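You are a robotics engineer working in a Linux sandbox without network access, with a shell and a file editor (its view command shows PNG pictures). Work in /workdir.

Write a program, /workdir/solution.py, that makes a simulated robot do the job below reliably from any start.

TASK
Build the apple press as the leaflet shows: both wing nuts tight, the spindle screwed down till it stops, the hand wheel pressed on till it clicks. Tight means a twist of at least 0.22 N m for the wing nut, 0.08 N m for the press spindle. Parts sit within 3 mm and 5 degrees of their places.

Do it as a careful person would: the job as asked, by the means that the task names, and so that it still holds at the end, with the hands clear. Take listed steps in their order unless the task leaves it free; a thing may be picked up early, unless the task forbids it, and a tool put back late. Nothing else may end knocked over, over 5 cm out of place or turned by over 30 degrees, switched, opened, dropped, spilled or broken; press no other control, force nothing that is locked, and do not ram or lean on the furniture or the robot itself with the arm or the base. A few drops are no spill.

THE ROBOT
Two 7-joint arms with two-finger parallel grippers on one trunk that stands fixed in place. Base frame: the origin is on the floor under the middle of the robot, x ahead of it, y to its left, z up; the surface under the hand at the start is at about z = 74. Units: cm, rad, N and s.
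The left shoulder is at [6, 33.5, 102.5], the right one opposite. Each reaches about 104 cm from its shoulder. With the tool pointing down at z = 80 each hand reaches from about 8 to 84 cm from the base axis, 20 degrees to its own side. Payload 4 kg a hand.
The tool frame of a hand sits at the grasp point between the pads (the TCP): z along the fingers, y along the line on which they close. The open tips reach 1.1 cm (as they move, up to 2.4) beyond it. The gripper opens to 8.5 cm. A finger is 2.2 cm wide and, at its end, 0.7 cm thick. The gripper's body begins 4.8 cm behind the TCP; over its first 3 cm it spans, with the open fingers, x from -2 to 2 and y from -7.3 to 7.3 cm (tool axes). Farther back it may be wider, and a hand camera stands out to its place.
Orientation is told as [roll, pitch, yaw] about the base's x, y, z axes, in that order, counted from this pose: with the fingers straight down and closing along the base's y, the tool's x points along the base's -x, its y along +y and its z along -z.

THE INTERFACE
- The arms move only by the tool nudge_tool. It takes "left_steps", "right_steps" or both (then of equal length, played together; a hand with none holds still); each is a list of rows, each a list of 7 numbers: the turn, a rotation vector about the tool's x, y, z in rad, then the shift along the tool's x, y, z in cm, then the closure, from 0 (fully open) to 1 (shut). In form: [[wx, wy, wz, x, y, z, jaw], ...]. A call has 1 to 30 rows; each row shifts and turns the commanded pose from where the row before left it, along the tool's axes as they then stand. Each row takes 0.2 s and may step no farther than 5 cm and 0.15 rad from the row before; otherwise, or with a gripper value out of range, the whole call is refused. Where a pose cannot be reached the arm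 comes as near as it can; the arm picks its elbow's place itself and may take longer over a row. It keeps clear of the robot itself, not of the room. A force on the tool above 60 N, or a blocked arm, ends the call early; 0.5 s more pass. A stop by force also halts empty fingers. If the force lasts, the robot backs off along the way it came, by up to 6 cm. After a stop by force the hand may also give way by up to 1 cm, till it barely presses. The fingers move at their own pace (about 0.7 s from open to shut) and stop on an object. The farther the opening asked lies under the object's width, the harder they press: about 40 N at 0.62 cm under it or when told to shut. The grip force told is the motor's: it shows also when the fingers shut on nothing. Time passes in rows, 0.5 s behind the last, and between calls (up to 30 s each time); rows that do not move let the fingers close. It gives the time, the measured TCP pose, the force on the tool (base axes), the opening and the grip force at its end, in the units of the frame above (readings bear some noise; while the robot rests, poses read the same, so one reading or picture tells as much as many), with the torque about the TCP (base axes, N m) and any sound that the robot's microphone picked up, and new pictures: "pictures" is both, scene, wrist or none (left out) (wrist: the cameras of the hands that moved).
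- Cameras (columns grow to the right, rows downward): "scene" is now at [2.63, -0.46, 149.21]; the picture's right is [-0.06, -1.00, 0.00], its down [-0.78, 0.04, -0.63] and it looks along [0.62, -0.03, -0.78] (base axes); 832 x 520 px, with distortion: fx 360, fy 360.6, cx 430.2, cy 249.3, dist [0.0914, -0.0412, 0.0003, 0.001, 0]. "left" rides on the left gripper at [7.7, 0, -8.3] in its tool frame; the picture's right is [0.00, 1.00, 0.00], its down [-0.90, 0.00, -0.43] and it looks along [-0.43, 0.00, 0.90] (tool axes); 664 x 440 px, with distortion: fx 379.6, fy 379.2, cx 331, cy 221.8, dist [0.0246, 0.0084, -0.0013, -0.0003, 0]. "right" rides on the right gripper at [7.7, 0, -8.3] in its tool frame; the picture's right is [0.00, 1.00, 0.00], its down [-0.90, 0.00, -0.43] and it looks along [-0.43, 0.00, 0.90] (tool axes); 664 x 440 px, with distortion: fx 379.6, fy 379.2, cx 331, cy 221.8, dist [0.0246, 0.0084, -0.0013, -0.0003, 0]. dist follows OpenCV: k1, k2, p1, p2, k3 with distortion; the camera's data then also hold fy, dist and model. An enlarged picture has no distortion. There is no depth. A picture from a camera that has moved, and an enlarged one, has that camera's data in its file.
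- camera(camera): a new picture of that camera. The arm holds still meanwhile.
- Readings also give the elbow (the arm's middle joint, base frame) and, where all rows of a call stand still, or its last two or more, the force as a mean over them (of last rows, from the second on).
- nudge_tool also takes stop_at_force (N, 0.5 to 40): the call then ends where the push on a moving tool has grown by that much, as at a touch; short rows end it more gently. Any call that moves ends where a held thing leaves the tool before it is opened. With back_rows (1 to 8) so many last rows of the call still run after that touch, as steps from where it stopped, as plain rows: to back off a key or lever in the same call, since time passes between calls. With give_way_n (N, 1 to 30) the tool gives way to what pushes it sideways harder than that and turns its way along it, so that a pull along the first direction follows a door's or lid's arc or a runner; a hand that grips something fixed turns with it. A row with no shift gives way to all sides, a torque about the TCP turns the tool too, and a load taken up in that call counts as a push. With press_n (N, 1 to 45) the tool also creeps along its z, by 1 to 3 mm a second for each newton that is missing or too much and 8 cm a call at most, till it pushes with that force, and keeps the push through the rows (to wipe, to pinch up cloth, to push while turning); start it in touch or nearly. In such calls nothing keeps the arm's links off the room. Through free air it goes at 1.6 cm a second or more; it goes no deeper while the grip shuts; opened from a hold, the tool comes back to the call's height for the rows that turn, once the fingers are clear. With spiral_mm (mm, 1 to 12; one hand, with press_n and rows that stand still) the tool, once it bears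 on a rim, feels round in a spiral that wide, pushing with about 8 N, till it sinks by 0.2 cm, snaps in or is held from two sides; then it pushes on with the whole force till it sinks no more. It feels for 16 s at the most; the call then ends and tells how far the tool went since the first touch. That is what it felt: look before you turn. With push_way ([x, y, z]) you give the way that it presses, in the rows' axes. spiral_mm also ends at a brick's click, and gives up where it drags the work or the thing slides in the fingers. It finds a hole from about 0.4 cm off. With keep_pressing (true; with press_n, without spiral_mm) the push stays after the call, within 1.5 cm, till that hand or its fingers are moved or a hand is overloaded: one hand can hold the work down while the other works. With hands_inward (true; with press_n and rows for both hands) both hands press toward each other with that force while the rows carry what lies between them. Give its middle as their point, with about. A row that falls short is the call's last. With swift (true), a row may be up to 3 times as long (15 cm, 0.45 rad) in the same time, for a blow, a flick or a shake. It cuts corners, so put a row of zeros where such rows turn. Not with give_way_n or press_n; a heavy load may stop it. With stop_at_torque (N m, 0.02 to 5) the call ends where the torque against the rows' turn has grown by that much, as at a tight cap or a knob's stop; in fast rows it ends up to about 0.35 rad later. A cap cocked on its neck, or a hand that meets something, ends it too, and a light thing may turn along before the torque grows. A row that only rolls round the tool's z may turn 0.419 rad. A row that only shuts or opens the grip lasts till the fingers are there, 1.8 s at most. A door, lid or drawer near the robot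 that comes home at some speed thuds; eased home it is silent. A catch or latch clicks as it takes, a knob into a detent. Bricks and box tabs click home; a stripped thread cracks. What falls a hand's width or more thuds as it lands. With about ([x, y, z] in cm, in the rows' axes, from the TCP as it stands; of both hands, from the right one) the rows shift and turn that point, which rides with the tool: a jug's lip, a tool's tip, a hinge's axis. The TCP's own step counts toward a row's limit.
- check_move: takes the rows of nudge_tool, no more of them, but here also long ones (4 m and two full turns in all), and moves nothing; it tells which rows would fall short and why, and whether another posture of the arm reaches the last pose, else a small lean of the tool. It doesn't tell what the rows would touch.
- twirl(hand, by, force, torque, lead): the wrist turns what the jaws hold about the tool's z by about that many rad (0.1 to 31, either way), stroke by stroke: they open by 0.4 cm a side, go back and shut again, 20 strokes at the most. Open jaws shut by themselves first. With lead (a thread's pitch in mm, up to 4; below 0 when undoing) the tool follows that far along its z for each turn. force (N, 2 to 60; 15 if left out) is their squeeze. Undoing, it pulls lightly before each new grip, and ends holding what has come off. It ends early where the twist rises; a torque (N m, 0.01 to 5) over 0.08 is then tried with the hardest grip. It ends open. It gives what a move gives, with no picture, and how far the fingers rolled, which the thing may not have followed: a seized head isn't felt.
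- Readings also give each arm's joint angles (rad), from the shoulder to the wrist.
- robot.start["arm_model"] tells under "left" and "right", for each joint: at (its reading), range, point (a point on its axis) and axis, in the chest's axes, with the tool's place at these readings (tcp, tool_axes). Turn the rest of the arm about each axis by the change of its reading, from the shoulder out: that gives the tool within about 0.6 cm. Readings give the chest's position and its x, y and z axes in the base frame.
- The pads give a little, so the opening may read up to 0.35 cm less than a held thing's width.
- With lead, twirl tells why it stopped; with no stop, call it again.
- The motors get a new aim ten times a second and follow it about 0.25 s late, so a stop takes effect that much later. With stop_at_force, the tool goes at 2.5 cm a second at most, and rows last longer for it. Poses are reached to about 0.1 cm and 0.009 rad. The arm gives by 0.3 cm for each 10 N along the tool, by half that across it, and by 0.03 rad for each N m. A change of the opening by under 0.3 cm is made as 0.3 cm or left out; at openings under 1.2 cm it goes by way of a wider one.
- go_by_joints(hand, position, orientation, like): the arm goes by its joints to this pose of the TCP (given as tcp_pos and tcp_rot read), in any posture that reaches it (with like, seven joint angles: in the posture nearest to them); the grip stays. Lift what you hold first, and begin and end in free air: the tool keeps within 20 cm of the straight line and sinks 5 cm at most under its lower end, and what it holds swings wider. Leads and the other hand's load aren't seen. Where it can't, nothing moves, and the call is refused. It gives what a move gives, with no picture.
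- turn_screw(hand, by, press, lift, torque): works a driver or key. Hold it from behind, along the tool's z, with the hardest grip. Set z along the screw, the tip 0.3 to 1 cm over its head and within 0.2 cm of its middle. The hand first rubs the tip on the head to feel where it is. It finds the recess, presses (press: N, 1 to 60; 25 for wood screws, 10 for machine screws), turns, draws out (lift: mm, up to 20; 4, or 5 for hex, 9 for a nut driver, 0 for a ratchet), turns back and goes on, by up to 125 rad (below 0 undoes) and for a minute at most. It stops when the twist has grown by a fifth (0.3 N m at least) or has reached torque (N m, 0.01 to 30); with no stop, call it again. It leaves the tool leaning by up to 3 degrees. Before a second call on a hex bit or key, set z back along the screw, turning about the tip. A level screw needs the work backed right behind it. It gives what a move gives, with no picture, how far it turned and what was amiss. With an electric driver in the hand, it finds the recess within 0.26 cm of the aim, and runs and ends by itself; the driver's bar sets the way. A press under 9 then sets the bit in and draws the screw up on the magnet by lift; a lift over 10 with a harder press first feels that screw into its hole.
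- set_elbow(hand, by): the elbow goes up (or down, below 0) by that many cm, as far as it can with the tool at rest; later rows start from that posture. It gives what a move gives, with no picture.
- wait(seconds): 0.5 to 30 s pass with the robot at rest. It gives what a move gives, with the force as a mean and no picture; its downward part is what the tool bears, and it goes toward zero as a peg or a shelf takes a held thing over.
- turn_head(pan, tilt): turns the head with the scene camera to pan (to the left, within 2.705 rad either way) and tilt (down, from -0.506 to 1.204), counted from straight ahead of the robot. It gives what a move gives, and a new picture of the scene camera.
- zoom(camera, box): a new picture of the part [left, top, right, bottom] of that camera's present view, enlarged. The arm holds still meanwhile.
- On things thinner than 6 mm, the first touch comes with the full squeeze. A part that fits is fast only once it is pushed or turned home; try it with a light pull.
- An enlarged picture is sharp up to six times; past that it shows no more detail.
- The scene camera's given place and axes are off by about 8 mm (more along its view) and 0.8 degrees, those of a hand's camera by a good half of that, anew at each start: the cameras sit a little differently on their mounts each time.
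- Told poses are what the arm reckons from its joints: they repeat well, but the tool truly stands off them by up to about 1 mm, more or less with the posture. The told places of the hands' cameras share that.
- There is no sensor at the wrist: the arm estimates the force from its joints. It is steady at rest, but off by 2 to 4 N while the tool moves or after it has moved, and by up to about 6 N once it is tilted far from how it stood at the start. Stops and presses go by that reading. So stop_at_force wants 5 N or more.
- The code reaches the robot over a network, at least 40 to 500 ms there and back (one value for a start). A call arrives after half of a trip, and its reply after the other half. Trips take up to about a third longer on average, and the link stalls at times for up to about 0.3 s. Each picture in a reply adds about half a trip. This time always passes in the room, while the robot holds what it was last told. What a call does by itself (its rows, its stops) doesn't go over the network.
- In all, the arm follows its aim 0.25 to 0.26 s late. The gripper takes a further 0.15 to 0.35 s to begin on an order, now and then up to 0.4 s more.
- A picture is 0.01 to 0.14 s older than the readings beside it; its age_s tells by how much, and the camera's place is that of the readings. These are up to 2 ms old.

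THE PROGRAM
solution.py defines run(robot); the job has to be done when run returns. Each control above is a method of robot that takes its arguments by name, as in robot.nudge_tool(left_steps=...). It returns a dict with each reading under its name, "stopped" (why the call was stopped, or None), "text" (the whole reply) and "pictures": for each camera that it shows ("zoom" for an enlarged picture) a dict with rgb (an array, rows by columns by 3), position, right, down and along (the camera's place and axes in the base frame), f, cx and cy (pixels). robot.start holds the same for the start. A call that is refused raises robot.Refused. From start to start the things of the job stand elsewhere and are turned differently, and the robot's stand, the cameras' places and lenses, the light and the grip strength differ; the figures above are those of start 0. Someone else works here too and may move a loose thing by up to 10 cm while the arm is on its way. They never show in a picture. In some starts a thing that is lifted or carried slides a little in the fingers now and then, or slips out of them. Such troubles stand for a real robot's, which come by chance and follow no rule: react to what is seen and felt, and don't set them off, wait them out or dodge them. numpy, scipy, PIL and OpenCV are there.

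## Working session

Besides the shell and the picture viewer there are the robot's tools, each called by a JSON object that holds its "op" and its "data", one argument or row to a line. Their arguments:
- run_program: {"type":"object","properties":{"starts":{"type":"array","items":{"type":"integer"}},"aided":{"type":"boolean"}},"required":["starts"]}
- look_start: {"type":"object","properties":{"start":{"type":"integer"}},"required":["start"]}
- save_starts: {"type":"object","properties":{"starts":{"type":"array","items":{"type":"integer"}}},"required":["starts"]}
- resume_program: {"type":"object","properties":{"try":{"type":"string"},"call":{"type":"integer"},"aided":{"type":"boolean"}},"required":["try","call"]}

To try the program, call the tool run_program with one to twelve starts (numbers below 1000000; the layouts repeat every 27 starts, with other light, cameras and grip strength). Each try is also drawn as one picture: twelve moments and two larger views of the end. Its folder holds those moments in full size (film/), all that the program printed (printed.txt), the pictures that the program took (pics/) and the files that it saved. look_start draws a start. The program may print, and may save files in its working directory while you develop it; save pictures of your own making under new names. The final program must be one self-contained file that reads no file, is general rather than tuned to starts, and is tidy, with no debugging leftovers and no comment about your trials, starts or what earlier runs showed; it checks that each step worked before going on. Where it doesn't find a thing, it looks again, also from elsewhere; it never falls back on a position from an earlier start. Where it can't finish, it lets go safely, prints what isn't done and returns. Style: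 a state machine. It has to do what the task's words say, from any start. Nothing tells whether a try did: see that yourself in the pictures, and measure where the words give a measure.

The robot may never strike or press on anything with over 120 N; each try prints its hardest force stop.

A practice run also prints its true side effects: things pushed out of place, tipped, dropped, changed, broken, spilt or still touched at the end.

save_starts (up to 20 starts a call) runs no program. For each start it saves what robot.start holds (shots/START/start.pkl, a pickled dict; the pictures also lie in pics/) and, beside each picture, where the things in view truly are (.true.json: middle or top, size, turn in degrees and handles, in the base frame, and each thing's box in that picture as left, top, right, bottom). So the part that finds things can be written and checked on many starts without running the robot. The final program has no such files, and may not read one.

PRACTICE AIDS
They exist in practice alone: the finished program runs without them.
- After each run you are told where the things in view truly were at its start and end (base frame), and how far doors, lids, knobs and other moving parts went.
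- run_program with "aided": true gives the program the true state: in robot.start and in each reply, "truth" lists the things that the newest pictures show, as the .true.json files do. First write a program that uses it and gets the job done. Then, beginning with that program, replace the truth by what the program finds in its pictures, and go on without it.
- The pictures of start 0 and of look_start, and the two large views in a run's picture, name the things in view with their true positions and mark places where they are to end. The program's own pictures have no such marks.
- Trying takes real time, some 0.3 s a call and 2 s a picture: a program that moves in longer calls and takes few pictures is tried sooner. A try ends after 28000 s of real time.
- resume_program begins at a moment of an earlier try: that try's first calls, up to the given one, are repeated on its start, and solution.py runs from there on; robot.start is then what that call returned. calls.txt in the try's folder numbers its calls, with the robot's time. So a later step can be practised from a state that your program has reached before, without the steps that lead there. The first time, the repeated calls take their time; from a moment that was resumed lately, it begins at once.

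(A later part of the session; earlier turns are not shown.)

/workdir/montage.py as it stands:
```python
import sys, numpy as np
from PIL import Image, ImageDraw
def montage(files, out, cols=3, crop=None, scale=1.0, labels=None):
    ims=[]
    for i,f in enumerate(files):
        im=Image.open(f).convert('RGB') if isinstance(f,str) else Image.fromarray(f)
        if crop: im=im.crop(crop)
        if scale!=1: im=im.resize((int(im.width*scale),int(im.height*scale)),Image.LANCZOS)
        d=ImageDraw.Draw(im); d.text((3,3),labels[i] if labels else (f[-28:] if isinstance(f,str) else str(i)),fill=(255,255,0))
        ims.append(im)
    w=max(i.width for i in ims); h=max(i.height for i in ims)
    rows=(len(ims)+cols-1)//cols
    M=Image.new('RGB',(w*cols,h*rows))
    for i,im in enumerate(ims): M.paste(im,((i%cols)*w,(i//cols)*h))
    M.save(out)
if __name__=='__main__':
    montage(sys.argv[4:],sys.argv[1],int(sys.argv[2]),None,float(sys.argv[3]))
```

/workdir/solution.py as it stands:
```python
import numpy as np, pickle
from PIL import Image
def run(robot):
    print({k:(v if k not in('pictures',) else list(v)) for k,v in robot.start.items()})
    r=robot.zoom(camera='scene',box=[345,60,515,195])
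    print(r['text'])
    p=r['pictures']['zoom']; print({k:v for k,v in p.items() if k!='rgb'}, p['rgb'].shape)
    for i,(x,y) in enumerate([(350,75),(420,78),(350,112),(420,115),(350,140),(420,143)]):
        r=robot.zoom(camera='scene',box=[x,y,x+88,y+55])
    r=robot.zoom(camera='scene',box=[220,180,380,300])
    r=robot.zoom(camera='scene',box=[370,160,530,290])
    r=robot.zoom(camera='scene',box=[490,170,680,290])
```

```bash
cd /workdir; mkdir -p dev; cat > dev/lib0.py <<'EOF'
import numpy as np, pickle, time
from scipy.spatial.transform import Rotation as Rot
R0=np.diag([-1.,1.,-1.])
def rpy(r=0,p=0,y=0): return Rot.from_euler('xyz',[r,p,y]).as_matrix()@R0
def rotv(v): return Rot.from_rotvec(v).as_matrix()
def logR(R): return Rot.from_matrix(R).as_rotvec()
class Dev:
    def __init__(s,robot):
        s.r=robot; s.last=dict(robot.start); s.log=[]; s.jaw={'left':0.,'right':0.}; s.n=0
    def call(s,name,**k):
        t=time.time(); r=getattr(s.r,name)(**k); s.n+=1
        s.last.update({a:b for a,b in r.items()})
        s.log.append((s.n,name,k,{a:(b if a!='pictures' else {c:{e:f for e,f in d.items() if e!='rgb'} for c,d in b.items()}) for a,b in r.items()},{a:b for a,b in s.last.items() if a not in('pictures','text','arm_model','truth')}))
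        return r
    def pose(s,h): return np.array(s.last[h+'_tcp_pos']), rpy(*s.last[h+'_tcp_rot'])
    def rows(s,p0,Ra,p1,Rb,jaw,step=3.,rs=0.14):
        w=logR(Ra.T@Rb); n=max(1,int(np.ceil(max(np.linalg.norm(p1-p0)/step,np.linalg.norm(w)/rs))))
        out=[]; R=Ra
        for i in range(n):
            out.append([*map(float,w/n),*map(float,R.T@(p1-p0)/n),float(jaw)]); R=R@rotv(w/n)
        return out
    def go(s,h,p,R=None,jaw=None,step=3.,rs=0.14,show=True,**k):
        p0,Ra=s.pose(h)
        if R is None: R=Ra
        if jaw is not None: s.jaw[h]=jaw
        rows=s.rows(p0,Ra,np.array(p,float),R,s.jaw[h],step,rs)
        while rows:
            r=s.call('nudge_tool',**{h+'_steps':rows[:30]},**k); rows=rows[30:]
            if r['stopped']: break
        p1,Rb=s.pose(h)
        if show: print(s.n,h,'t',r['clock'],'at',p1,'err',np.round(p1-p,2),np.round(logR(Rb@R.T),4),'F',r[h+'_contact_force'],'gap',r[h+'_finger_gap'],r[h+'_grip_force'],'q',r[h+'_joint angles'],r['stopped'])
        return r
    def save(s): pickle.dump(s.log,open('log.pkl','wb'))
EOF
cat > dev/e1.py <<'EOF'
def run(robot):
    d=Dev(robot)
    h='right'
    d.go('left',[43,35,112],rpy())
    r=d.go(h,[50,-10,106],rpy(),pictures='wrist'); print(r['text'])
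    r=d.go(h,[50,-10,106],rpy())
    r=d.go(h,[50,-10,106],rpy())
    r=d.go(h,[60,-3,106],rpy(),pictures='wrist')
    r=d.go(h,[60,-3,106],rpy())
    r=d.call('nudge_tool',right_steps=[[0,0,0,0,0,0,0]]); print(r['text'])
    r=d.call('wait',seconds=1); print(r['text'])
    for yaw in (0.4,-0.6,-1.2):
        r=d.go(h,[60,-3,106],rpy(0,0,yaw),pictures='wrist')
    r=d.go(h,[60,-3,106],rpy(0,0.43,0),pictures='wrist')
    r=d.go(h,[70,-3,104],rpy(0,0.43,0),pictures='wrist')
    r=d.go(h,[65,-30,100],rpy(0,0.0,0),pictures='wrist')
    r=d.go(h,[65,-30,86],rpy(0,0.0,0),pictures='wrist')
    r=d.call('zoom',camera=h,box=[180,100,480,300]); print(r['text'])
    r=d.go(h,[76,-28,86],rpy(0,0.0,0),pictures='wrist')
    r=d.go(h,[76,-28,86],rpy(0,0.0,0),jaw=1,pictures='wrist')
    r=d.call('nudge_tool',right_steps=[[0,0,0,0,0,0,1]],pictures='both'); print(r['text'])
    r=d.call('check_move',right_steps=[[0,0,0,-30,0,0,1],[0,0,2,0,0,0,1]]); print(r)
    d.save()
EOF
cat dev/lib0.py dev/e1.py > solution.py
```

```text
(no output)
```

{"op": "run_program", "data": {
  "starts": [0],
  "aided": true
}}

```text
start 0: the program ran to its end; ended at 26 s after 20 calls; force stops 0; side effects: none; picture: runs/003_start0/film.png
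truly, at the start (base frame, cm): steel juice cup middle [59.2, -59.5, 75.8], turned 124.0 degrees; juice pan middle [70.5, -29.8, 75.3], turned -86.0 degrees; basket stave middle [51.0, 35.5, 79.1], turned -88.0 degrees; basket stave middle [51.1, 31.5, 79.1], turned -88.0 degrees; basket stave middle [51.2, 27.5, 79.1], turned -88.0 degrees; basket stave middle [51.3, 23.5, 79.1], turned -88.0 degrees; basket stave middle [51.5, 19.5, 79.1], turned -88.0 degrees; basket stave middle [56.0, 35.7, 79.1], turned -88.0 degrees; basket stave middle [56.1, 31.7, 79.1], turned -88.0 degrees; basket stave middle [56.2, 27.7, 79.1], turned -88.0 degrees; basket stave middle [56.3, 23.7, 79.1], turned -88.0 degrees; basket stave middle [56.5, 19.7, 79.1], turned -88.0 degrees; basket hoop middle [72.4, 20.5, 74.9], turned -164.0 degrees; pressing plate middle [70.4, 44.2, 78.3], turned 41.0 degrees; cross beam middle [56.2, -33.4, 75.0], turned 89.0 degrees; wing nut middle [80.3, -2.1, 74.7], turned 66.0 degrees
truly, at the end (base frame, cm): steel juice cup middle [59.2, -59.5, 75.8], turned 124.0 degrees; juice pan middle [70.5, -29.8, 75.3], turned -86.0 degrees; basket stave middle [51.0, 35.5, 79.1], turned -88.0 degrees; basket stave middle [51.1, 31.5, 79.1], turned -88.0 degrees; basket stave middle [51.2, 27.5, 79.1], turned -88.0 degrees; basket stave middle [51.3, 23.5, 79.1], turned -88.0 degrees; basket stave middle [51.5, 19.5, 79.1], turned -88.0 degrees; basket stave middle [56.0, 35.7, 79.1], turned -88.0 degrees; basket stave middle [56.1, 31.7, 79.1], turned -88.0 degrees; basket stave middle [56.2, 27.7, 79.1], turned -88.0 degrees; basket stave middle [56.3, 23.7, 79.1], turned -88.0 degrees; basket stave middle [56.5, 19.7, 79.1], turned -88.0 degrees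; basket hoop middle [72.4, 20.5, 74.9], turned -164.0 degrees; pressing plate middle [70.4, 44.2, 78.3], turned 41.0 degrees; cross beam middle [56.2, -33.4, 75.0], turned 89.0 degrees; wing nut middle [80.3, -2.1, 74.7], turned 66.0 degrees
ort: row 1, 2 (row 1: joint 4, 7 at its end (1 is at the shoulder); short by 28.0 cm and 0.0 rad; no clear posture reaches the last pose from here)', 'right hand would fall short': 'row 1, 2 (row 1: joint 4, 7 at its end (1 is at the shoulder); short by 28.0 cm and 0.0 rad; no clear posture reaches the last pose from here)', 'truth': [{'name': 'steel juice cup', 'centre': [59.2, -59.5, 75.8], 'size': [4.8, 4.8, 3.6], 'yaw': 124.0, 'tilt': 0, 'foot_top_z': [74.0, 77.6]}, {'name': 'juice pan', 'centre': [70.5, -29.8, 75.3], 'size': [16.0, 18.8, 2.6], 'yaw': -86.0, 'tilt': 0, 'foot_top_z': [74.0, 76.6]}, {'name': 'basket stave', 'centre': [51.0, 35.5, 79.1], 'size': [2.6, 0.9, 9.0], 'yaw': -88.0, 'tilt': 0, 'foot_top_z': [74.6, 83.6]}, {'name': 'basket stave', 'centre': [51.1, 31.5, 79.1], 'size': [2.6, 0.9, 9.0], 'yaw': -88.0, 'tilt': 0, 'foot_top_z': [74.6, 83.6]}, {'name': 'basket stave', 'centre': [51.2, 27.5, 79.1], 'size': [2.6, 0.9, 9.0], 'yaw': -88.0, 'tilt': 0, 'foot_top_z': [74.6, 83.6]}, {'name': 'basket stave', 'centre': [51.3, 23.5, 79.1], 'size': [2.6, 0.9, 9.0], 'yaw': -88.0, 'tilt': 0, 'foot_top_z': [74.6, 83.6]}, {'name': 'basket stave', 'centre': [51.5, 19.5, 79.1], 'size': [2.6, 0.9, 9.0], 'yaw': -88.0, 'tilt': 0, 'foot_top_z': [74.6, 83.6]}, {'name': 'basket stave', 'centre': [56.0, 35.7, 79.1], 'size': [2.6, 0.9, 9.0], 'yaw': -88.0, 'tilt': 0, 'foot_top_z': [74.6, 83.6]}, {'name': 'basket stave', 'centre': [56.1, 31.7, 79.1], 'size': [2.6, 0.9, 9.0], 'yaw': -88.0, 'tilt': 0, 'foot_top_z': [74.6, 83.6]}, {'name': 'basket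 stave', 'centre': [56.2, 27.7, 79.1], 'size': [2.6, 0.9, 9.0], 'yaw': -88.0, 'tilt': 0, 'foot_top_z': [74.6, 83.6]}, {'name': 'basket stave', 'centre': [56.3, 23.7, 79.1], 'size': [2.6, 0.9, 9.0], 'yaw': -88.0, 'tilt': 0, 'foot_top_z': [74.6, 83.6]}, {'name': 'basket stave', 'centre': [56.5, 19.7, 79.1], 'size': [2.6, 0.9, 9.0], 'yaw': -88.0, 'tilt': 0, 'foot_top_z': [74.6, 83.6]}, {'name': 'basket hoop', 'centre': [72.4, 20.5, 74.9], 'size': [12.4, 12.4, 1.8], 'yaw': -164.0, 'tilt': 0, 'foot_top_z': [74.0, 75.8]}, {'name': 'pressing plate', 'centre': [70.4, 44.2, 78.3], 'size': [8.9, 8.9, 8.7], 'yaw': 41.0, 'tilt': 0, 'foot_top_z': [74.0, 82.7]}, {'name': 'cross beam', 'centre': [56.2, -33.4, 75.0], 'size': [23.6, 3.4, 2.0], 'yaw': 89.0, 'tilt': 0, 'foot_top_z': [74.0, 76.0]}, {'name': 'wing nut', 'centre': [80.3, -2.1, 74.7], 'size': [4.0, 1.5, 2.2], 'yaw': 66.0, 'tilt': 90, 'foot_top_z': [74.0, 75.5]}], 'pictures': {}}
```

```bash
cd /workdir; ls runs/002_start0 runs/002_start0/pics; cat runs/002_start0/printed.txt | cut -c1-400 | head -120
```

```text
ls: cannot access 'runs/002_start0': No such file or directory
ls: cannot access 'runs/002_start0/pics': No such file or directory
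cat: runs/002_start0/printed.txt: No such file or directory
```

```bash
cd /workdir; ls runs runs/003_start0 runs/003_start0/pics; cat runs/003_start0/printed.txt | cut -c1-300 | head -120
```

```text
runs:
001_start0
003_start0

runs/003_start0:
calls.txt
film
film.png
log.pkl
pics
printed.txt
solution.py

runs/003_start0/pics:
000_left.json
000_left.png
000_right.json
000_right.png
000_scene.json
000_scene.png
002_right.json
002_right.png
006_right.json
006_right.png
010_right.json
010_right.png
012_right.json
012_right.png
013_right.json
013_right.png
014_right.json
014_right.png
016_right.json
016_right.png
017_right.json
017_right.png
018_right.json
018_right.png
020_zoom.json
020_zoom.png
021_right.json
021_right.png
022_right.json
022_right.png
023_right.json
023_right.png
023_scene.json
023_scene.png
1 left t 2.1 at [ 42.99  34.96 111.97] err [-0.01 -0.04 -0.03] [-0.002 -0.002 -0.   ] F [0.2, 1.0, -1.2] gap 8.52 0.1 q [-0.66, 0.195, -0.749, 1.459, 0.131, 1.536, 3.058] None
2 right t 3.6 at [ 50.01  -9.99 106.03] err [0.01 0.01 0.03] [ 0.    -0.002  0.   ] F [-2.1, -1.1, -1.7] gap 8.52 0.1 q [-0.031, 0.634, -1.014, 1.201, 0.529, 1.569, 2.258] None
clock: 3.6
left_tcp_pos: [42.99, 34.98, 111.94]
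left_tcp_rot: [0.002, -0.002, 0.002]
left_contact_force: [0.7, 0.8, -1.5]
left_torque: [-0.08, -0.05, 0.11]
left_finger_gap: 8.52
left_grip_force: 0.1
left_joint angles: [-0.656, 0.195, -0.745, 1.459, 0.134, 1.538, 3.056]
left_elbow: [11.7, 38.29, 143.83]
right_tcp_pos: [50.01, -9.99, 106.03]
right_tcp_rot: [0.0, -0.002, 0.0]
right_contact_force: [-2.1, -1.1, -1.7]
right_torque: [0.15, -0.39, -0.05]
right_finger_gap: 8.52
right_grip_force: 0.1
right_joint angles: [-0.031, 0.634, -1.014, 1.201, 0.529, 1.569, 2.258]
right_elbow: [30.5, -34.6, 136.7]
right joints allow a turn about the tool's z of: [5.934, -1.222]
chest position: [-0.02, 0.01, 102.49]
chest axes: [[1.0, 0.0, 0.0], [0.0, 1.0, 0.0], [0.0, 0.0, 1.0]]
head pan, tilt: [-0.056, 0.895]
3 right t 4.4 at [ 49.99  -9.98 106.01] err [-0.01  0.02  0.01] [ 0.002 -0.002  0.   ] F [-2.2, -0.8, -0.7] gap 8.52 0.1 q [-0.035, 0.634, -1.016, 1.204, 0.527, 1.567, 2.26] None
4 right t 5.2 at [ 49.98 -10.   105.93] err [-0.02  0.   -0.07] [ 0.002 -0.002  0.   ] F [-0.2, -0.7, -0.4] gap 8.52 0.0 q [-0.035, 0.634, -1.016, 1.208, 0.529, 1.564, 2.258] None
5 right t 6.7 at [ 59.99  -2.99 105.94] err [-0.01  0.01 -0.06] [-0.005  0.009  0.001] F [-1.1, -0.3, -0.9] gap 8.52 0.0 q [0.323, 0.929, -0.866, 0.51, 0.684, 1.854, 2.423] None
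6 right t 7.5 at [ 59.95  -3.05 105.96] err [-0.05 -0.05 -0.04] [ 0.002 -0.003  0.   ] F [-1.3, -0.8, 0.8] gap 8.52 0.1 q [0.305, 0.913, -0.873, 0.553, 0.679, 1.822, 2.409] None
clock: 8.2
left_tcp_pos: [43.0, 34.99, 111.94]
left_tcp_rot: [0.0, -0.002, 0.002]
left_contact_force: [0.6, 1.1, -1.0]
left_mean force: [0.62, 1.1, -1.08]
left_torque: [-0.21, -0.08, 0.13]
left_finger_gap: 8.52
left_grip_force: 0.0
left_joint angles: [-0.656, 0.195, -0.745, 1.459, 0.133, 1.538, 3.056]
left_elbow: [11.7, 38.29, 143.83]
right_tcp_pos: [59.95, -3.03, 105.96]
right_tcp_rot: [0.003, -0.003, 0.0]
right_contact_force: [-1.4, -0.4, 0.8]
right_mean force: [-1.36, -0.5, 0.67]
right_torque: [0.11, -0.43, 0.1]
right_finger_gap: 8.52
right_grip_force: 0.0
right_joint angles: [0.305, 0.913, -0.873, 0.552, 0.677, 1.822, 2.409]
right_elbow: [37.69, -23.8, 128.61]
right joints allow a turn about the tool's z of: [5.76, -0.698]
chest position: [-0.02, 0.01, 102.49]
chest axes: [[1.0, 0.0, 0.0], [0.0, 1.0, 0.0], [0.0, 0.0, 1.0]]
head pan, tilt: [-0.056, 0.895]
clock: 9.8
left_tcp_pos: [43.0, 34.99, 111.94]
left_tcp_rot: [0.0, -0.002, 0.002]
left_contact_force: [0.5, 1.1, -1.1]
left_mean force: [0.6, 1.09, -1.1]
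left_torque: [-0.21, -0.1, 0.13]
left_finger_gap: 8.52
left_grip_force: 0.0
left_joint angles: [-0.656, 0.195, -0.745, 1.459, 0.133, 1.538, 3.056]
left_elbow: [11.7, 38.29, 143.83]
right_tcp_pos: [59.95, -3.02, 105.96]
right_tcp_rot: [0.003, -0.003, 0.0]
right_contact_force: [-1.4, -0.4, 0.7]
right_mean force: [-1.39, -0.51, 0.67]
right_torque: [0.13, -0.42, 0.13]
right_finger_gap: 8.52
right_grip_force: 0.0
right_joint angles: [0.305, 0.913, -0.873, 0.552, 0.677, 1.822, 2.409]
right_elbow: [37.69, -23.8, 128.61]
chest position: [-0.02, 0.01, 102.49]
chest axes: [[1.0, 0.0, 0.0], [0.0, 1.0, 0.0], [0.0, 0.0, 1.0]]
head pan, tilt: [-0.056, 0.895]
9 right t 10.9 at [ 60.04  -3.   106.05] err [0.04 0.   0.05] [-0.0011 -0.0026 -0.    ] F [-0.7, 0.6, -0.2] gap 8.52 0.2 q [0.309, 0.927, -0.909, 0.532, 0.716, 1.841, 2.805] None
10 right t 13.1 at [ 60.02  -2.97 105.93] err [ 0.02  0.03 -0.07] [-0.003   0.0045 -0.001 ] F [0.9, -2.6, -0.4] gap 8.52 0.1 q [0.33, 0.913, -0.798, 0.524, 0.625, 1.833, 1.834] None
11 right t 14.7 at [ 59.96  -3.02 106.02] err [-0.04 -0.02  0.02] [ 0.0033 -0.003   0.001 ] F [-1.5, 0.1, 0.4] gap 8.52 0.1 q [0.335, 0.887, -0.707, 0.548, 0.543, 1.801, 1.25] None
12 right t 16.2 at [ 60.01  -3.06 106.02] err [ 0.01 -0.06  0.02] [-0.1615 -0.2436 -0.7695] F [0.3, -0.7, 1.5] gap 8.52 0.0 q [0.393, 1.045, -0.745, 0.166, 0.543, 2.059, 1.777] None
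13 right t 16.9 at [ 60.1   -3.07 105.94] err [-9.9  -0.07  1.94] [-0.1601 -0.2443 -0.7585] F [-0.1, -0.5, 0.4] gap 8.52 0.1 q [0.403, 1.042, -0.592, 0.155, 0.407, 2.061, 1.805] None
14 right t 19.7 at [ 64.9  -30.08 100.  ] err [-0.1  -0.08  0.  ] [ 0.002 -0.005 -0.002] F [0.4, -0.9, 0.3] gap 8.52 0.1 q [-0.246, 0.815, -0.745, 0.946, 0.517, 1.532, 2.803] None
15 right t 21.4 at [ 64.96 -30.04  86.11] err [-0.04 -0.04  0.11] [-0.004  0.002 -0.002] F [-0.8, -0.5, 0.9] gap 8.52 0.0 q [-0.265, 0.934, -0.691, 1.189, 0.583, 1.213, 2.719] None
2.21 times; it has an f, cx and cy of its own
17 right t 22.9 at [ 75.99 -27.87  85.91] err [-0.01  0.13 -0.09] [-0.002  0.003  0.   ] F [-2.0, -0.4, -0.1] gap 8.52 0.0 q [-0.035, 1.232, -0.639, 0.422, 0.597, 1.567, 2.929] None
18 right t 24.2 at [ 76.06 -28.07  85.98] err [ 0.06 -0.07 -0.02] [0.003 0.    0.002] F [-0.8, -0.6, 0.4] gap 4.0 1.5 q [-0.044, 1.227, -0.642, 0.436, 0.595, 1.555, 2.93] None
clock: 25.4
left_tcp_pos: [43.0, 34.99, 111.94]
left_tcp_rot: [0.0, -0.002, 0.002]
left_contact_force: [0.2, 1.2, -1.9]
left_mean force: [0.22, 1.16, -1.87]
left_torque: [-0.25, 0.13, 0.18]
left_finger_gap: 8.52
left_grip_force: 0.0
left_joint angles: [-0.656, 0.195, -0.745, 1.459, 0.133, 1.538, 3.056]
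left_elbow: [11.7, 38.29, 143.83]
right_tcp_pos: [76.06, -28.08, 85.98]
right_tcp_rot: [0.003, 0.0, 0.002]
right_contact_force: [-0.9, -0.5, 0.6]
right_mean force: [-0.98, -0.47, 0.52]
right_torque: [0.07, -0.12, -0.08]
right_finger_gap: 0.0
right_grip_force: 30.0
right_joint angles: [-0.044, 1.227, -0.642, 0.436, 0.595, 1.555, 2.93]
right_elbow: [45.42, -35.41, 117.01]
right joints allow a turn about the tool's z of: [6.109, -0.175]
chest position: [-0.02, 0.01, 102.49]
chest axes: [[1.0, 0.0, 0.0], [0.0, 1.0, 0.0], [0.0, 0.0, 1.0]]
head pan, tilt: [-0.056, 0.895]
{'stopped': None, 'text': 'right hand would fall short: row 1, 2 (row 1: joint 4, 7 at its end (1 is at the shoulder); short by 28.0 cm and 0.0 rad; no clear posture reaches the last pose from here)', 'right hand would fall short': 'row 1, 2 (row 1: joint 4, 7 at its end (1 is at the shoulder); shor
```

```bash
cd /workdir; P=runs/003_start0/pics; python3 montage.py tmp/m.png 2 1 $P/006_right.png $P/012_right.png $P/017_right.png $P/018_right.png $P/021_right.png $P/023_right.png
```

```text
(no output)
```

View /workdir/tmp/m.png

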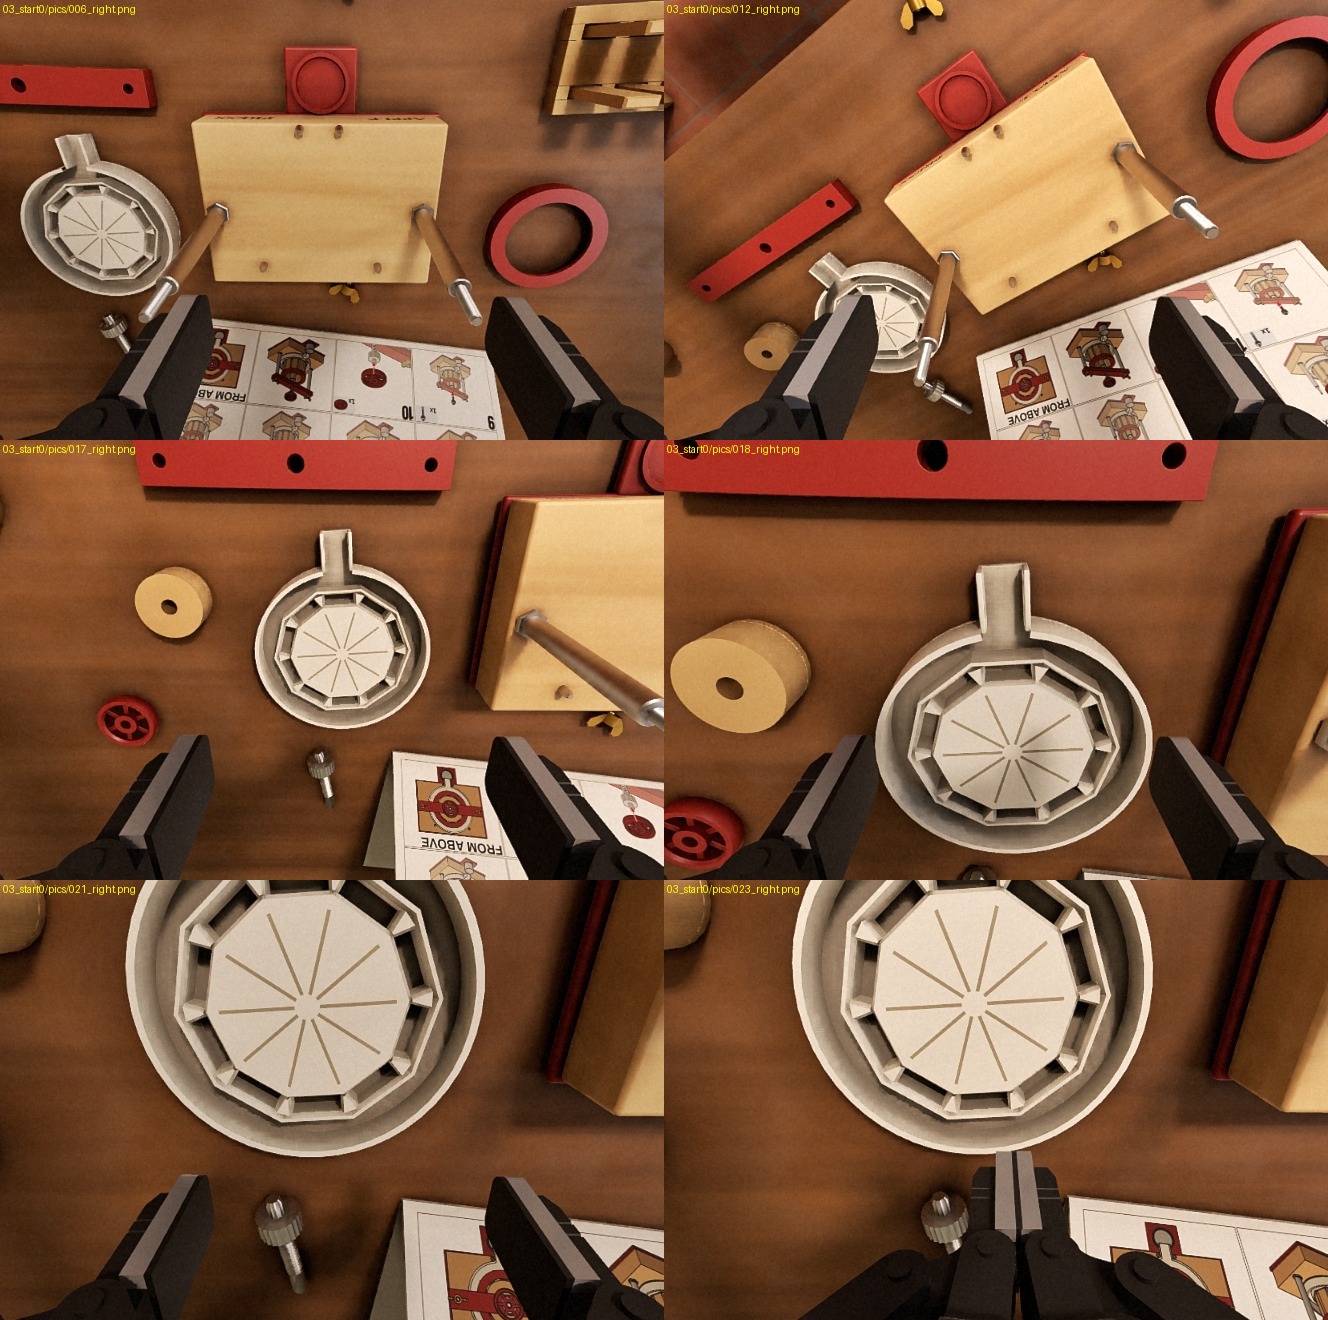

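View /workdir/runs/003_start0/pics/020_zoom.png

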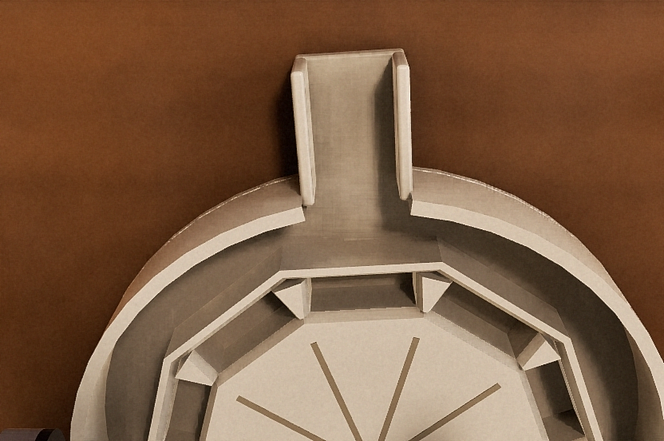

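```bash
cd /workdir; cat >> dev/lib0.py <<'EOF'
class Kin:
    def __init__(s,start,h):
        m=start['arm_model'][h]; c=np.array(start['chest position']); A=np.array(start['chest axes']).T
        s.q0=np.array(m['at']); s.lim=np.array(m['range'])
        s.pt=np.array(m['point'])@A.T+c; ax=np.array(m['axis'])@A.T; s.ax=ax/np.linalg.norm(ax,axis=1)[:,None]
        s.p=A@np.array(m['tcp'])+c; s.R=Rot.from_matrix(A@np.array(m['tool_axes']).T).as_matrix()
    def fk(s,q):
        R=np.eye(3); t=np.zeros(3); P=[];Ax=[]
        for i in range(7):
            p=R@s.pt[i]+t; a=R@s.ax[i]; P.append(p); Ax.append(a)
            M=rotv(a*(q[i]-s.q0[i])); R=M@R; t=M@(t-p)+p
        return R@s.p+t,R@s.R,np.array(P),np.array(Ax)
    def ik(s,q,p,R,it=60):
        q=np.array(q,float)
        for _ in range(it):
            p0,Ra,P,Ax=s.fk(q); e=np.r_[(p-p0)/30,logR(R@Ra.T)]
            if np.abs(e).max()<1e-4: break
            J=np.vstack([np.cross(Ax,p0-P).T/30,Ax.T])
            dq=J.T@np.linalg.solve(J@J.T+1e-3*np.eye(6),e); dq*=min(1,0.3/np.abs(dq).max())
            q=q+dq; q[:6]=np.clip(q[:6],s.lim[:6,0],s.lim[:6,1])
        return q,np.abs(e).max()
CAM_P=np.array([7.7,0,-8.3]); CAM_R=np.array([[0,1,0],[-0.9022,0,-0.4313],[-0.4313,0,0.9022]]).T
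def view_pose(target,dist,R):
    "TCP position which puts the target on the camera axis at dist"
    return np.array(target)-R@(CAM_P+CAM_R[:,2]*dist)
def box_at(pic,P,half):
    C=np.array([pic['right'],pic['down'],pic['along']]); v=C@(np.array(P)-pic['position']); u=pic['f']*v[0]/v[2]+pic['cx']; w=pic['f']*v[1]/v[2]+pic['cy']; k=half*pic['f']/v[2]
    k=max(k,37); kx=k*1.5
    u=np.clip(u,kx,664-kx); w=np.clip(w,k,440-k)
    return [int(u-kx),int(w-k),int(u+kx),int(w+k)]
EOF
cat > tmp/t.py <<'EOF'
exec(open('dev/lib0.py').read())
s=pickle.load(open('shots/0/start.pkl','rb'))
K=Kin(s,'right')
print(K.fk([0.305, 0.913, -0.873, 0.552, 0.677, 1.822, 2.409])[:2])
print(K.fk([-0.044, 1.227, -0.642, 0.436, 0.595, 1.555, 2.93])[:2])
p,R,P,A=K.fk(K.q0); print(P,np.linalg.norm(P[3]-P[1]),np.linalg.norm(P[5]-P[3]),np.linalg.norm(p-P[5]))
for q4 in (0.035,0.1,0.2,0.3,0.4,0.5):
    q=K.q0.copy(); q[3]=q4; p,R,P,A=K.fk(q); print(q4,np.linalg.norm(P[5]-P[1]))
# rough base poses from the scene picture
import cv2
for i in range(14):
    s=pickle.load(open(f'shots/{i}/start.pkl','rb')); print(i,{k:v for k,v in s['pictures']['scene'].items() if k in('f','cx','cy','dist','fy','model')},{k:v for k,v in s['pictures']['right'].items() if k in('f','cx','cy','dist','fy')})
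EOF
python3 tmp/t.py
```

```text
(array([ 59.9577129 ,  -2.97579346, 106.02023459]), array([[-0.99999222, -0.0013602 ,  0.00370292],
       [-0.00134524,  0.99999093,  0.00404051],
       [-0.00370838,  0.0040355 , -0.99998498]]))
(array([ 76.08753878, -28.06432362,  86.03291122]), array([[-9.99998053e-01, -4.42685467e-04,  1.92309788e-03],
       [-4.34180193e-04,  9.99990134e-01,  4.42086285e-03],
       [-1.92503596e-03,  4.42001927e-03, -9.99988379e-01]]))
[[  5.9932   -32.9876    89.65    ]
 [  5.7834   -33.487684 102.49    ]
 [ 16.045384 -38.44358  120.19    ]
 [ 26.226952 -42.359508 138.19    ]
 [ 41.691472 -28.65332  135.38    ]
 [ 49.708776 -21.910112 133.79    ]
 [ 49.718764 -21.880108 117.05    ]] 42.08489134432546 31.447318727226843 30.95005492726215
0.035 73.50947547547759
0.1 73.41466507008667
0.2 73.12068290682261
0.3 72.64788920040952
0.4 71.99754348172827
0.5 71.1713816563398
0 {'f': 360.0, 'cx': 430.2, 'cy': 249.3, 'fy': 360.6, 'dist': array([ 0.0914, -0.0412,  0.0003,  0.001 ,  0.    ]), 'model': 'radial'} {'f': 379.6, 'cx': 331.0, 'cy': 221.8, 'fy': 379.2, 'dist': array([ 0.0246,  0.0084, -0.0013, -0.0003,  0.    ])}
1 {'f': 424.1, 'cx': 430.2, 'cy': 249.3, 'fy': 424.9, 'dist': array([ 0.0914, -0.0412,  0.0003,  0.001 ,  0.    ]), 'model': 'radial'} {'f': 379.6, 'cx': 331.0, 'cy': 221.8, 'fy': 379.2, 'dist': array([ 0.0246,  0.0084, -0.0013, -0.0003,  0.    ])}
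2 {'f': 425.8, 'cx': 430.2, 'cy': 249.3, 'fy': 426.6, 'dist': array([ 0.0914, -0.0412,  0.0003,  0.001 ,  0.    ]), 'model': 'radial'} {'f': 379.6, 'cx': 331.0, 'cy': 221.8, 'fy': 379.2, 'dist': array([ 0.0246,  0.0084, -0.0013, -0.0003,  0.    ])}
3 {'f': 420.5, 'cx': 430.2, 'cy': 249.3, 'fy': 421.3, 'dist': array([ 0.0914, -0.0412,  0.0003,  0.001 ,  0.    ]), 'model': 'radial'} {'f': 379.6, 'cx': 331.0, 'cy': 221.8, 'fy': 379.2, 'dist': array([ 0.0246,  0.0084, -0.0013, -0.0003,  0.    ])}
4 {'f': 356.0, 'cx': 430.2, 'cy': 249.3, 'fy': 356.6, 'dist': array([ 0.0914, -0.0412,  0.0003,  0.001 ,  0.    ]), 'model': 'radial'} {'f': 379.6, 'cx': 331.0, 'cy': 221.8, 'fy': 379.2, 'dist': array([ 0.0246,  0.0084, -0.0013, -0.0003,  0.    ])}
5 {'f': 425.0, 'cx': 430.2, 'cy': 249.3, 'fy': 425.8, 'dist': array([ 0.0914, -0.0412,  0.0003,  0.001 ,  0.    ]), 'model': 'radial'} {'f': 379.6, 'cx': 331.0, 'cy': 221.8, 'fy': 379.2, 'dist': array([ 0.0246,  0.0084, -0.0013, -0.0003,  0.    ])}
6 {'f': 378.6, 'cx': 430.2, 'cy': 249.3, 'fy': 379.3, 'dist': array([ 0.0914, -0.0412,  0.0003,  0.001 ,  0.    ]), 'model': 'radial'} {'f': 379.6, 'cx': 331.0, 'cy': 221.8, 'fy': 379.2, 'dist': array([ 0.0246,  0.0084, -0.0013, -0.0003,  0.    ])}
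7 {'f': 365.8, 'cx': 430.2, 'cy': 249.3, 'fy': 366.5, 'dist': array([ 0.0914, -0.0412,  0.0003,  0.001 ,  0.    ]), 'model': 'radial'} {'f': 379.6, 'cx': 331.0, 'cy': 221.8, 'fy': 379.2, 'dist': array([ 0.0246,  0.0084, -0.0013, -0.0003,  0.    ])}
8 {'f': 355.8, 'cx': 430.2, 'cy': 249.3, 'fy': 356.5, 'dist': array([ 0.0914, -0.0412,  0.0003,  0.001 ,  0.    ]), 'model': 'radial'} {'f': 379.6, 'cx': 331.0, 'cy': 221.8, 'fy': 379.2, 'dist': array([ 0.0246,  0.0084, -0.0013, -0.0003,  0.    ])}
9 {'f': 372.8, 'cx': 430.2, 'cy': 249.3, 'fy': 373.5, 'dist': array([ 0.0914, -0.0412,  0.0003,  0.001 ,  0.    ]), 'model': 'radial'} {'f': 379.6, 'cx': 331.0, 'cy': 221.8, 'fy': 379.2, 'dist': array([ 0.0246,  0.0084, -0.0013, -0.0003,  0.    ])}
10 {'f': 415.1, 'cx': 430.2, 'cy': 249.3, 'fy': 415.9, 'dist': array([ 0.0914, -0.0412,  0.0003,  0.001 ,  0.    ]), 'model': 'radial'} {'f': 379.6, 'cx': 331.0, 'cy': 221.8, 'fy': 379.2, 'dist': array([ 0.0246,  0.0084, -0.0013, -0.0003,  0.    ])}
11 {'f': 343.4, 'cx': 430.2, 'cy': 249.3, 'fy': 344.0, 'dist': array([ 0.0914, -0.0412,  0.0003,  0.001 ,  0.    ]), 'model': 'radial'} {'f': 379.6, 'cx': 331.0, 'cy': 221.8, 'fy': 379.2, 'dist': array([ 0.0246,  0.0084, -0.0013, -0.0003,  0.    ])}
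12 {'f': 372.1, 'cx': 430.2, 'cy': 249.3, 'fy': 372.8, 'dist': array([ 0.0914, -0.0412,  0.0003,  0.001 ,  0.    ]), 'model': 'radial'} {'f': 379.6, 'cx': 331.0, 'cy': 221.8, 'fy': 379.2, 'dist': array([ 0.0246,  0.0084, -0.0013, -0.0003,  0.    ])}
13 {'f': 340.3, 'cx': 430.2, 'cy': 249.3, 'fy': 340.9, 'dist': array([ 0.0914, -0.0412,  0.0003,  0.001 ,  0.    ]), 'model': 'radial'} {'f': 379.6, 'cx': 331.0, 'cy': 221.8, 'fy': 379.2, 'dist': array([ 0.0246,  0.0084, -0.0013, -0.0003,  0.    ])}
```

```bash
cd /workdir; cat >> dev/lib0.py <<'EOF'
def nominal_pic(d,h):
    p,R=d.pose(h); C=R@CAM_R
    return dict(position=p+R@CAM_P,right=C[:,0],down=C[:,1],along=C[:,2],f=379.6,cx=331,cy=221.8)
def shot(d,h,target,dist,r,half=None,tag='',safe=None,full=False):
    R=rpy(*r); p=view_pose(target,dist,R)
    if safe:
        p0,Ra=d.pose(h); d.go(h,[p0[0],p0[1],max(safe,p0[2])],show=False); d.go(h,[p[0],p[1],max(safe,p[2])],R,show=False)
    d.go(h,p,R,show=False); d.go(h,p,R,show=False)
    p1,Rb=d.pose(h)
    if half is None or full: d.call('camera',camera=h); d.log[-1][2]['tag']=tag
    if half is not None: d.call('zoom',camera=h,box=box_at(nominal_pic(d,h),target,half)); d.log[-1][2]['tag']=tag
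    print(d.n,tag,'tcp',np.round(p,1),'err',np.round(np.linalg.norm(p1-p),2),np.round(np.linalg.norm(logR(Rb@R.T)),3),d.last['stopped'])
EOF
sed -i "s/s.log.append((s.n,name,k,/s.log.append((s.n,name,dict(k),/; s/{e:f for e,f in d.items() if e!='rgb'}/dict(d)/" dev/lib0.py
cat > dev/e2.py <<'EOF'
def run(robot):
    d=Dev(robot)
    d.go('left',[43,30,112],rpy())
    for h in ('right','left'):
        for jaw in (0,1):
            d.jaw[h]=jaw
            d.call('nudge_tool',**{h+'_steps':[[0,0,0,0,0,0,jaw]]*3})
            for b in ([[80,270,260,390],[450,270,630,390]] if jaw==0 else [[260,250,440,370]]):
                d.call('zoom',camera=h,box=b); d.log[-1][2]['tag']='finger'
        d.jaw[h]=0; d.call('nudge_tool',**{h+'_steps':[[0,0,0,0,0,0,0]]*3})
    h='right'
    T=[69,-27,76]
    for r,dist in [((0,0,0),36),((0,-0.3,0.3),40),((0,0.0,-0.8),36),((0,0,-1.57),36),((0,-0.0,-2.4),35),((0.3,-0.3,-0.3),42),((-0.3,-0.2,0),40)]:
        shot(d,h,T,dist,r,tag='cal')
    P=[71.9,-29.7,76]
    shot(d,h,P,24,(0,0,0),9.5,'pan'); shot(d,h,P,24,(0,0.3,0),9.5,'pan'); shot(d,h,P,26,(0,-0.5,0),9.5,'pan'); shot(d,h,[67,-30,76],19,(0,0.0,0),3.5,'pan slot')
    S=[84,-31,75]
    shot(d,h,S,26,(0,-0.3,0),5,'spindle'); shot(d,h,S,24,(0,-0.0,-0.9),5,'spindle'); shot(d,h,S,24,(0,-0.0,-1.57),5,'spindle')
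    W=[80,-52,75]
    shot(d,h,W,22,(0,-0.1,0),4,'wheel'); shot(d,h,W,24,(0,-0.6,-0.3),4,'wheel');  shot(d,h,W,20,(0,0,-1.2),4,'wheel')
    B=[68,-45,76]
    shot(d,h,B,22,(0,0.3,0),4,'block'); shot(d,h,B,24,(0,-0.6,0),4,'block')
    C=[59.2,-59.5,76]
    shot(d,h,C,22,(0,0.3,0),4,'cup'); shot(d,h,C,24,(0,-0.6,0),4,'cup')
    B=[56.2,-33.4,76]
    shot(d,h,B,24,(0,0.3,0),9,'beam'); shot(d,h,B,24,(0,-0.5,0),9,'beam'); d.call('zoom',camera=h,box=[276,185,386,259]); d.log[-1][2]['tag']='beam hole'
    N=[46.5,-2,74.7]
    shot(d,h,N,20,(0,0.4,0),3,'nut',safe=100); shot(d,h,N,20,(0,-0.5,0),3,'nut'); shot(d,h,N,20,(0,0,-1.57),3,'nut')
    T=[66,-3,80]
    shot(d,h,[54,-3,76],24,(0,-0.2,0),5,'seat')
    shot(d,h,T,38,(0,-0.1,0),None,'base',safe=102); shot(d,h,[68,-3,86],38,(0,-0.7,0),None,'base'); shot(d,h,[68,-13,93],22,(0,-0.7,0),3,'stud'); shot(d,h,[68,-13,93],24,(0,-0.3,0.6),3,'stud')
    d.go(h,[45,-30,108],rpy())
    h='left'
    T=[68,22,76]
    for r,dist in [((0,0,0),38),((0,-0.3,0.2),40),((0,0.0,-0.8),37),((0,0,-1.57),37),((0,-0.0,-2.4),37),((0.3,-0.3,-0.3),42),((-0.3,-0.2,0),40)]:
        shot(d,h,T,dist,r,tag='cal')
    T=[72.4,20.5,75]
    shot(d,h,T,26,(0,0.2,0),7,'hoop'); shot(d,h,T,32,(0,-0.5,0),7,'hoop')
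    T=[70.4,44.2,78]
    shot(d,h,T,28,(0,0.2,0),7,'plate'); shot(d,h,T,30,(0,-0.5,0),7,'plate')
    T=[53.7,27.6,80]
    shot(d,h,T,28,(0,0.4,0),9,'rack'); shot(d,h,T,28,(0,-0.5,0),9,'rack'); shot(d,h,T,28,(0,0,-1.57),9,'rack')
    d.save()
EOF
cat dev/lib0.py dev/e2.py > solution.py
```

```text
(no output)
```

{"op": "run_program", "data": {
  "starts": [0]
}}

```text
start 0: the program ran to its end; ended at 172 s after 154 calls; force stops 0; side effects: none; picture: runs/004_start0/film.png
truly, at the start (base frame, cm): steel juice cup middle [59.2, -59.5, 75.8], turned 124.0 degrees; juice pan middle [70.5, -29.8, 75.3], turned -86.0 degrees; basket stave middle [51.0, 35.5, 79.1], turned -88.0 degrees; basket stave middle [51.1, 31.5, 79.1], turned -88.0 degrees; basket stave middle [51.2, 27.5, 79.1], turned -88.0 degrees; basket stave middle [51.3, 23.5, 79.1], turned -88.0 degrees; basket stave middle [51.5, 19.5, 79.1], turned -88.0 degrees; basket stave middle [56.0, 35.7, 79.1], turned -88.0 degrees; basket stave middle [56.1, 31.7, 79.1], turned -88.0 degrees; basket stave middle [56.2, 27.7, 79.1], turned -88.0 degrees; basket stave middle [56.3, 23.7, 79.1], turned -88.0 degrees; basket stave middle [56.5, 19.7, 79.1], turned -88.0 degrees; basket hoop middle [72.4, 20.5, 74.9], turned -164.0 degrees; pressing plate middle [70.4, 44.2, 78.3], turned 41.0 degrees; cross beam middle [56.2, -33.4, 75.0], turned 89.0 degrees; wing nut middle [80.3, -2.1, 74.7], turned 66.0 degrees
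truly, at the end (base frame, cm): steel juice cup middle [59.2, -59.5, 75.8], turned 124.0 degrees; juice pan middle [70.5, -29.8, 75.3], turned -86.0 degrees; basket stave middle [51.0, 35.5, 79.1], turned -88.0 degrees; basket stave middle [51.1, 31.5, 79.1], turned -88.0 degrees; basket stave middle [51.2, 27.5, 79.1], turned -88.0 degrees; basket stave middle [51.3, 23.5, 79.1], turned -88.0 degrees; basket stave middle [51.5, 19.5, 79.1], turned -88.0 degrees; basket stave middle [56.0, 35.7, 79.1], turned -88.0 degrees; basket stave middle [56.1, 31.7, 79.1], turned -88.0 degrees; basket stave middle [56.2, 27.7, 79.1], turned -88.0 degrees; basket stave middle [56.3, 23.7, 79.1], turned -88.0 degrees; basket stave middle [56.5, 19.7, 79.1], turned -88.0 degrees; basket hoop middle [72.4, 20.5, 74.9], turned -164.0 degrees; pressing plate middle [70.4, 44.2, 78.3], turned 41.0 degrees; cross beam middle [56.2, -33.4, 75.0], turned 89.0 degrees; wing nut middle [80.3, -2.1, 74.7], turned 66.0 degrees
36, 2.965] None
16 cal tcp [ 61.2 -27.  100.2] err 0.05 0.007 None
19 cal tcp [ 52.4 -32.1  99.7] err 0.1 0.004 None
22 cal tcp [ 63.5 -21.4 100.2] err 0.06 0.005 None
25 cal tcp [ 69.  -19.2 100.2] err 0.09 0.004 None
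28 cal tcp [ 74.5 -22.   99.3] err 1.37 0.161 None
31 cal tcp [ 48.9 -29.9  99.9] err 0.1 0.002 None
34 cal tcp [ 54.4 -18.8 100.1] err 0.08 0.002 None
37 pan tcp [ 69.2 -29.7  89.4] err 0.21 0.006 None
40 pan tcp [ 73.3 -29.7  89.5] err 1.67 0.117 None
43 pan tcp [ 61.5 -29.7  87.6] err 0.08 0.007 None
46 pan slot tcp [ 66.5 -30.   84.8] err 0.02 0.005 None
49 spindle tcp [ 76.2 -31.   88.4] err 0.06 0.004 None
52 spindle tcp [ 82.4 -28.9  88.4] err 2.07 0.267 None
55 spindle tcp [ 84.  -28.3  88.4] err 3.73 0.798 None
58 wheel tcp [ 77.1 -52.   86.3] err 1.98 0.07 None
61 wheel tcp [ 70.7 -49.1  84.5] err 0.1 0.01 None
64 wheel tcp [ 79.7 -51.1  84.7] err 1.29 0.128 None
67 block tcp [ 69.7 -45.   87.6] err 6.33 0.713 None
70 block tcp [ 58.3 -45.   85.5] err 0.02 0.004 None
73 cup tcp [ 60.9 -59.5  87.6] err 0.1 0.002 None
76 cup tcp [ 49.5 -59.5  85.5] err 0.08 0.006 None
79 beam tcp [ 57.6 -33.4  89.5] err 0.08 0.009 None
82 beam tcp [ 47.5 -33.4  86.4] err 0.05 0.008 None
88 nut tcp [49.4 -2.  84. ] err 0.08 0.003 None
91 nut tcp [41.  -2.  82.8] err 0.04 0.005 None
94 nut tcp [46.5 -1.1 84.4] err 0.09 0.003 None
97 seat tcp [48.7 -3.  88.6] err 0.02 0.004 None
102 base tcp [ 54.8  -3.  105. ] err 0.1 0.004 None
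105 base tcp [ 44.6  -3.  100.3] err 0.09 0.003 None
108 stud tcp [ 59.2 -13.  100.7] err 0.08 0.003 None
111 stud tcp [ 62.7 -16.7 105. ] err 0.07 0.006 None
112 right t 128.8 at [ 45.11 -30.   108.01] err [0.11 0.   0.01] [-0.002 -0.004  0.002] F [-1.5, -0.2, -1.0] gap 8.52 0.1 q [0.88, 0.276, 1.066, 1.557, 2.901, -1.449, 0.202] None
115 cal tcp [ 59.3  22.  102. ] err 0.12 0.008 None
118 cal tcp [51.  18.6 99.7] err 0.09 0.008 None
121 cal tcp [ 62.2  27.9 101.1] err 0.8 0.05 None
124 cal tcp [ 68.   30.3 101.1] err 7.04 0.809 None
127 cal tcp [ 74.1  27.6 101.1] err 12.7 1.63 None
130 cal tcp [47.9 19.1 99.9] err 0.13 0.006 None
133 cal tcp [ 53.4  30.2 100.1] err 0.1 0.004 None
136 hoop tcp [72.  20.5 90.6] err 1.43 0.033 None
139 hoop tcp [57.2 20.5 90.1] err 0.11 0.007 None
142 plate tcp [69.5 44.2 95.5] err 1.41 0.037 None
145 plate tcp [56.8 44.2 92. ] err 0.05 0.004 None
148 rack tcp [56.3 27.6 97.3] err 0.1 0.004 None
151 rack tcp [41.7 27.6 92.8] err 0.04 0.006 None
154 rack tcp [53.7 32.  97. ] err 3.83 0.448 None
```

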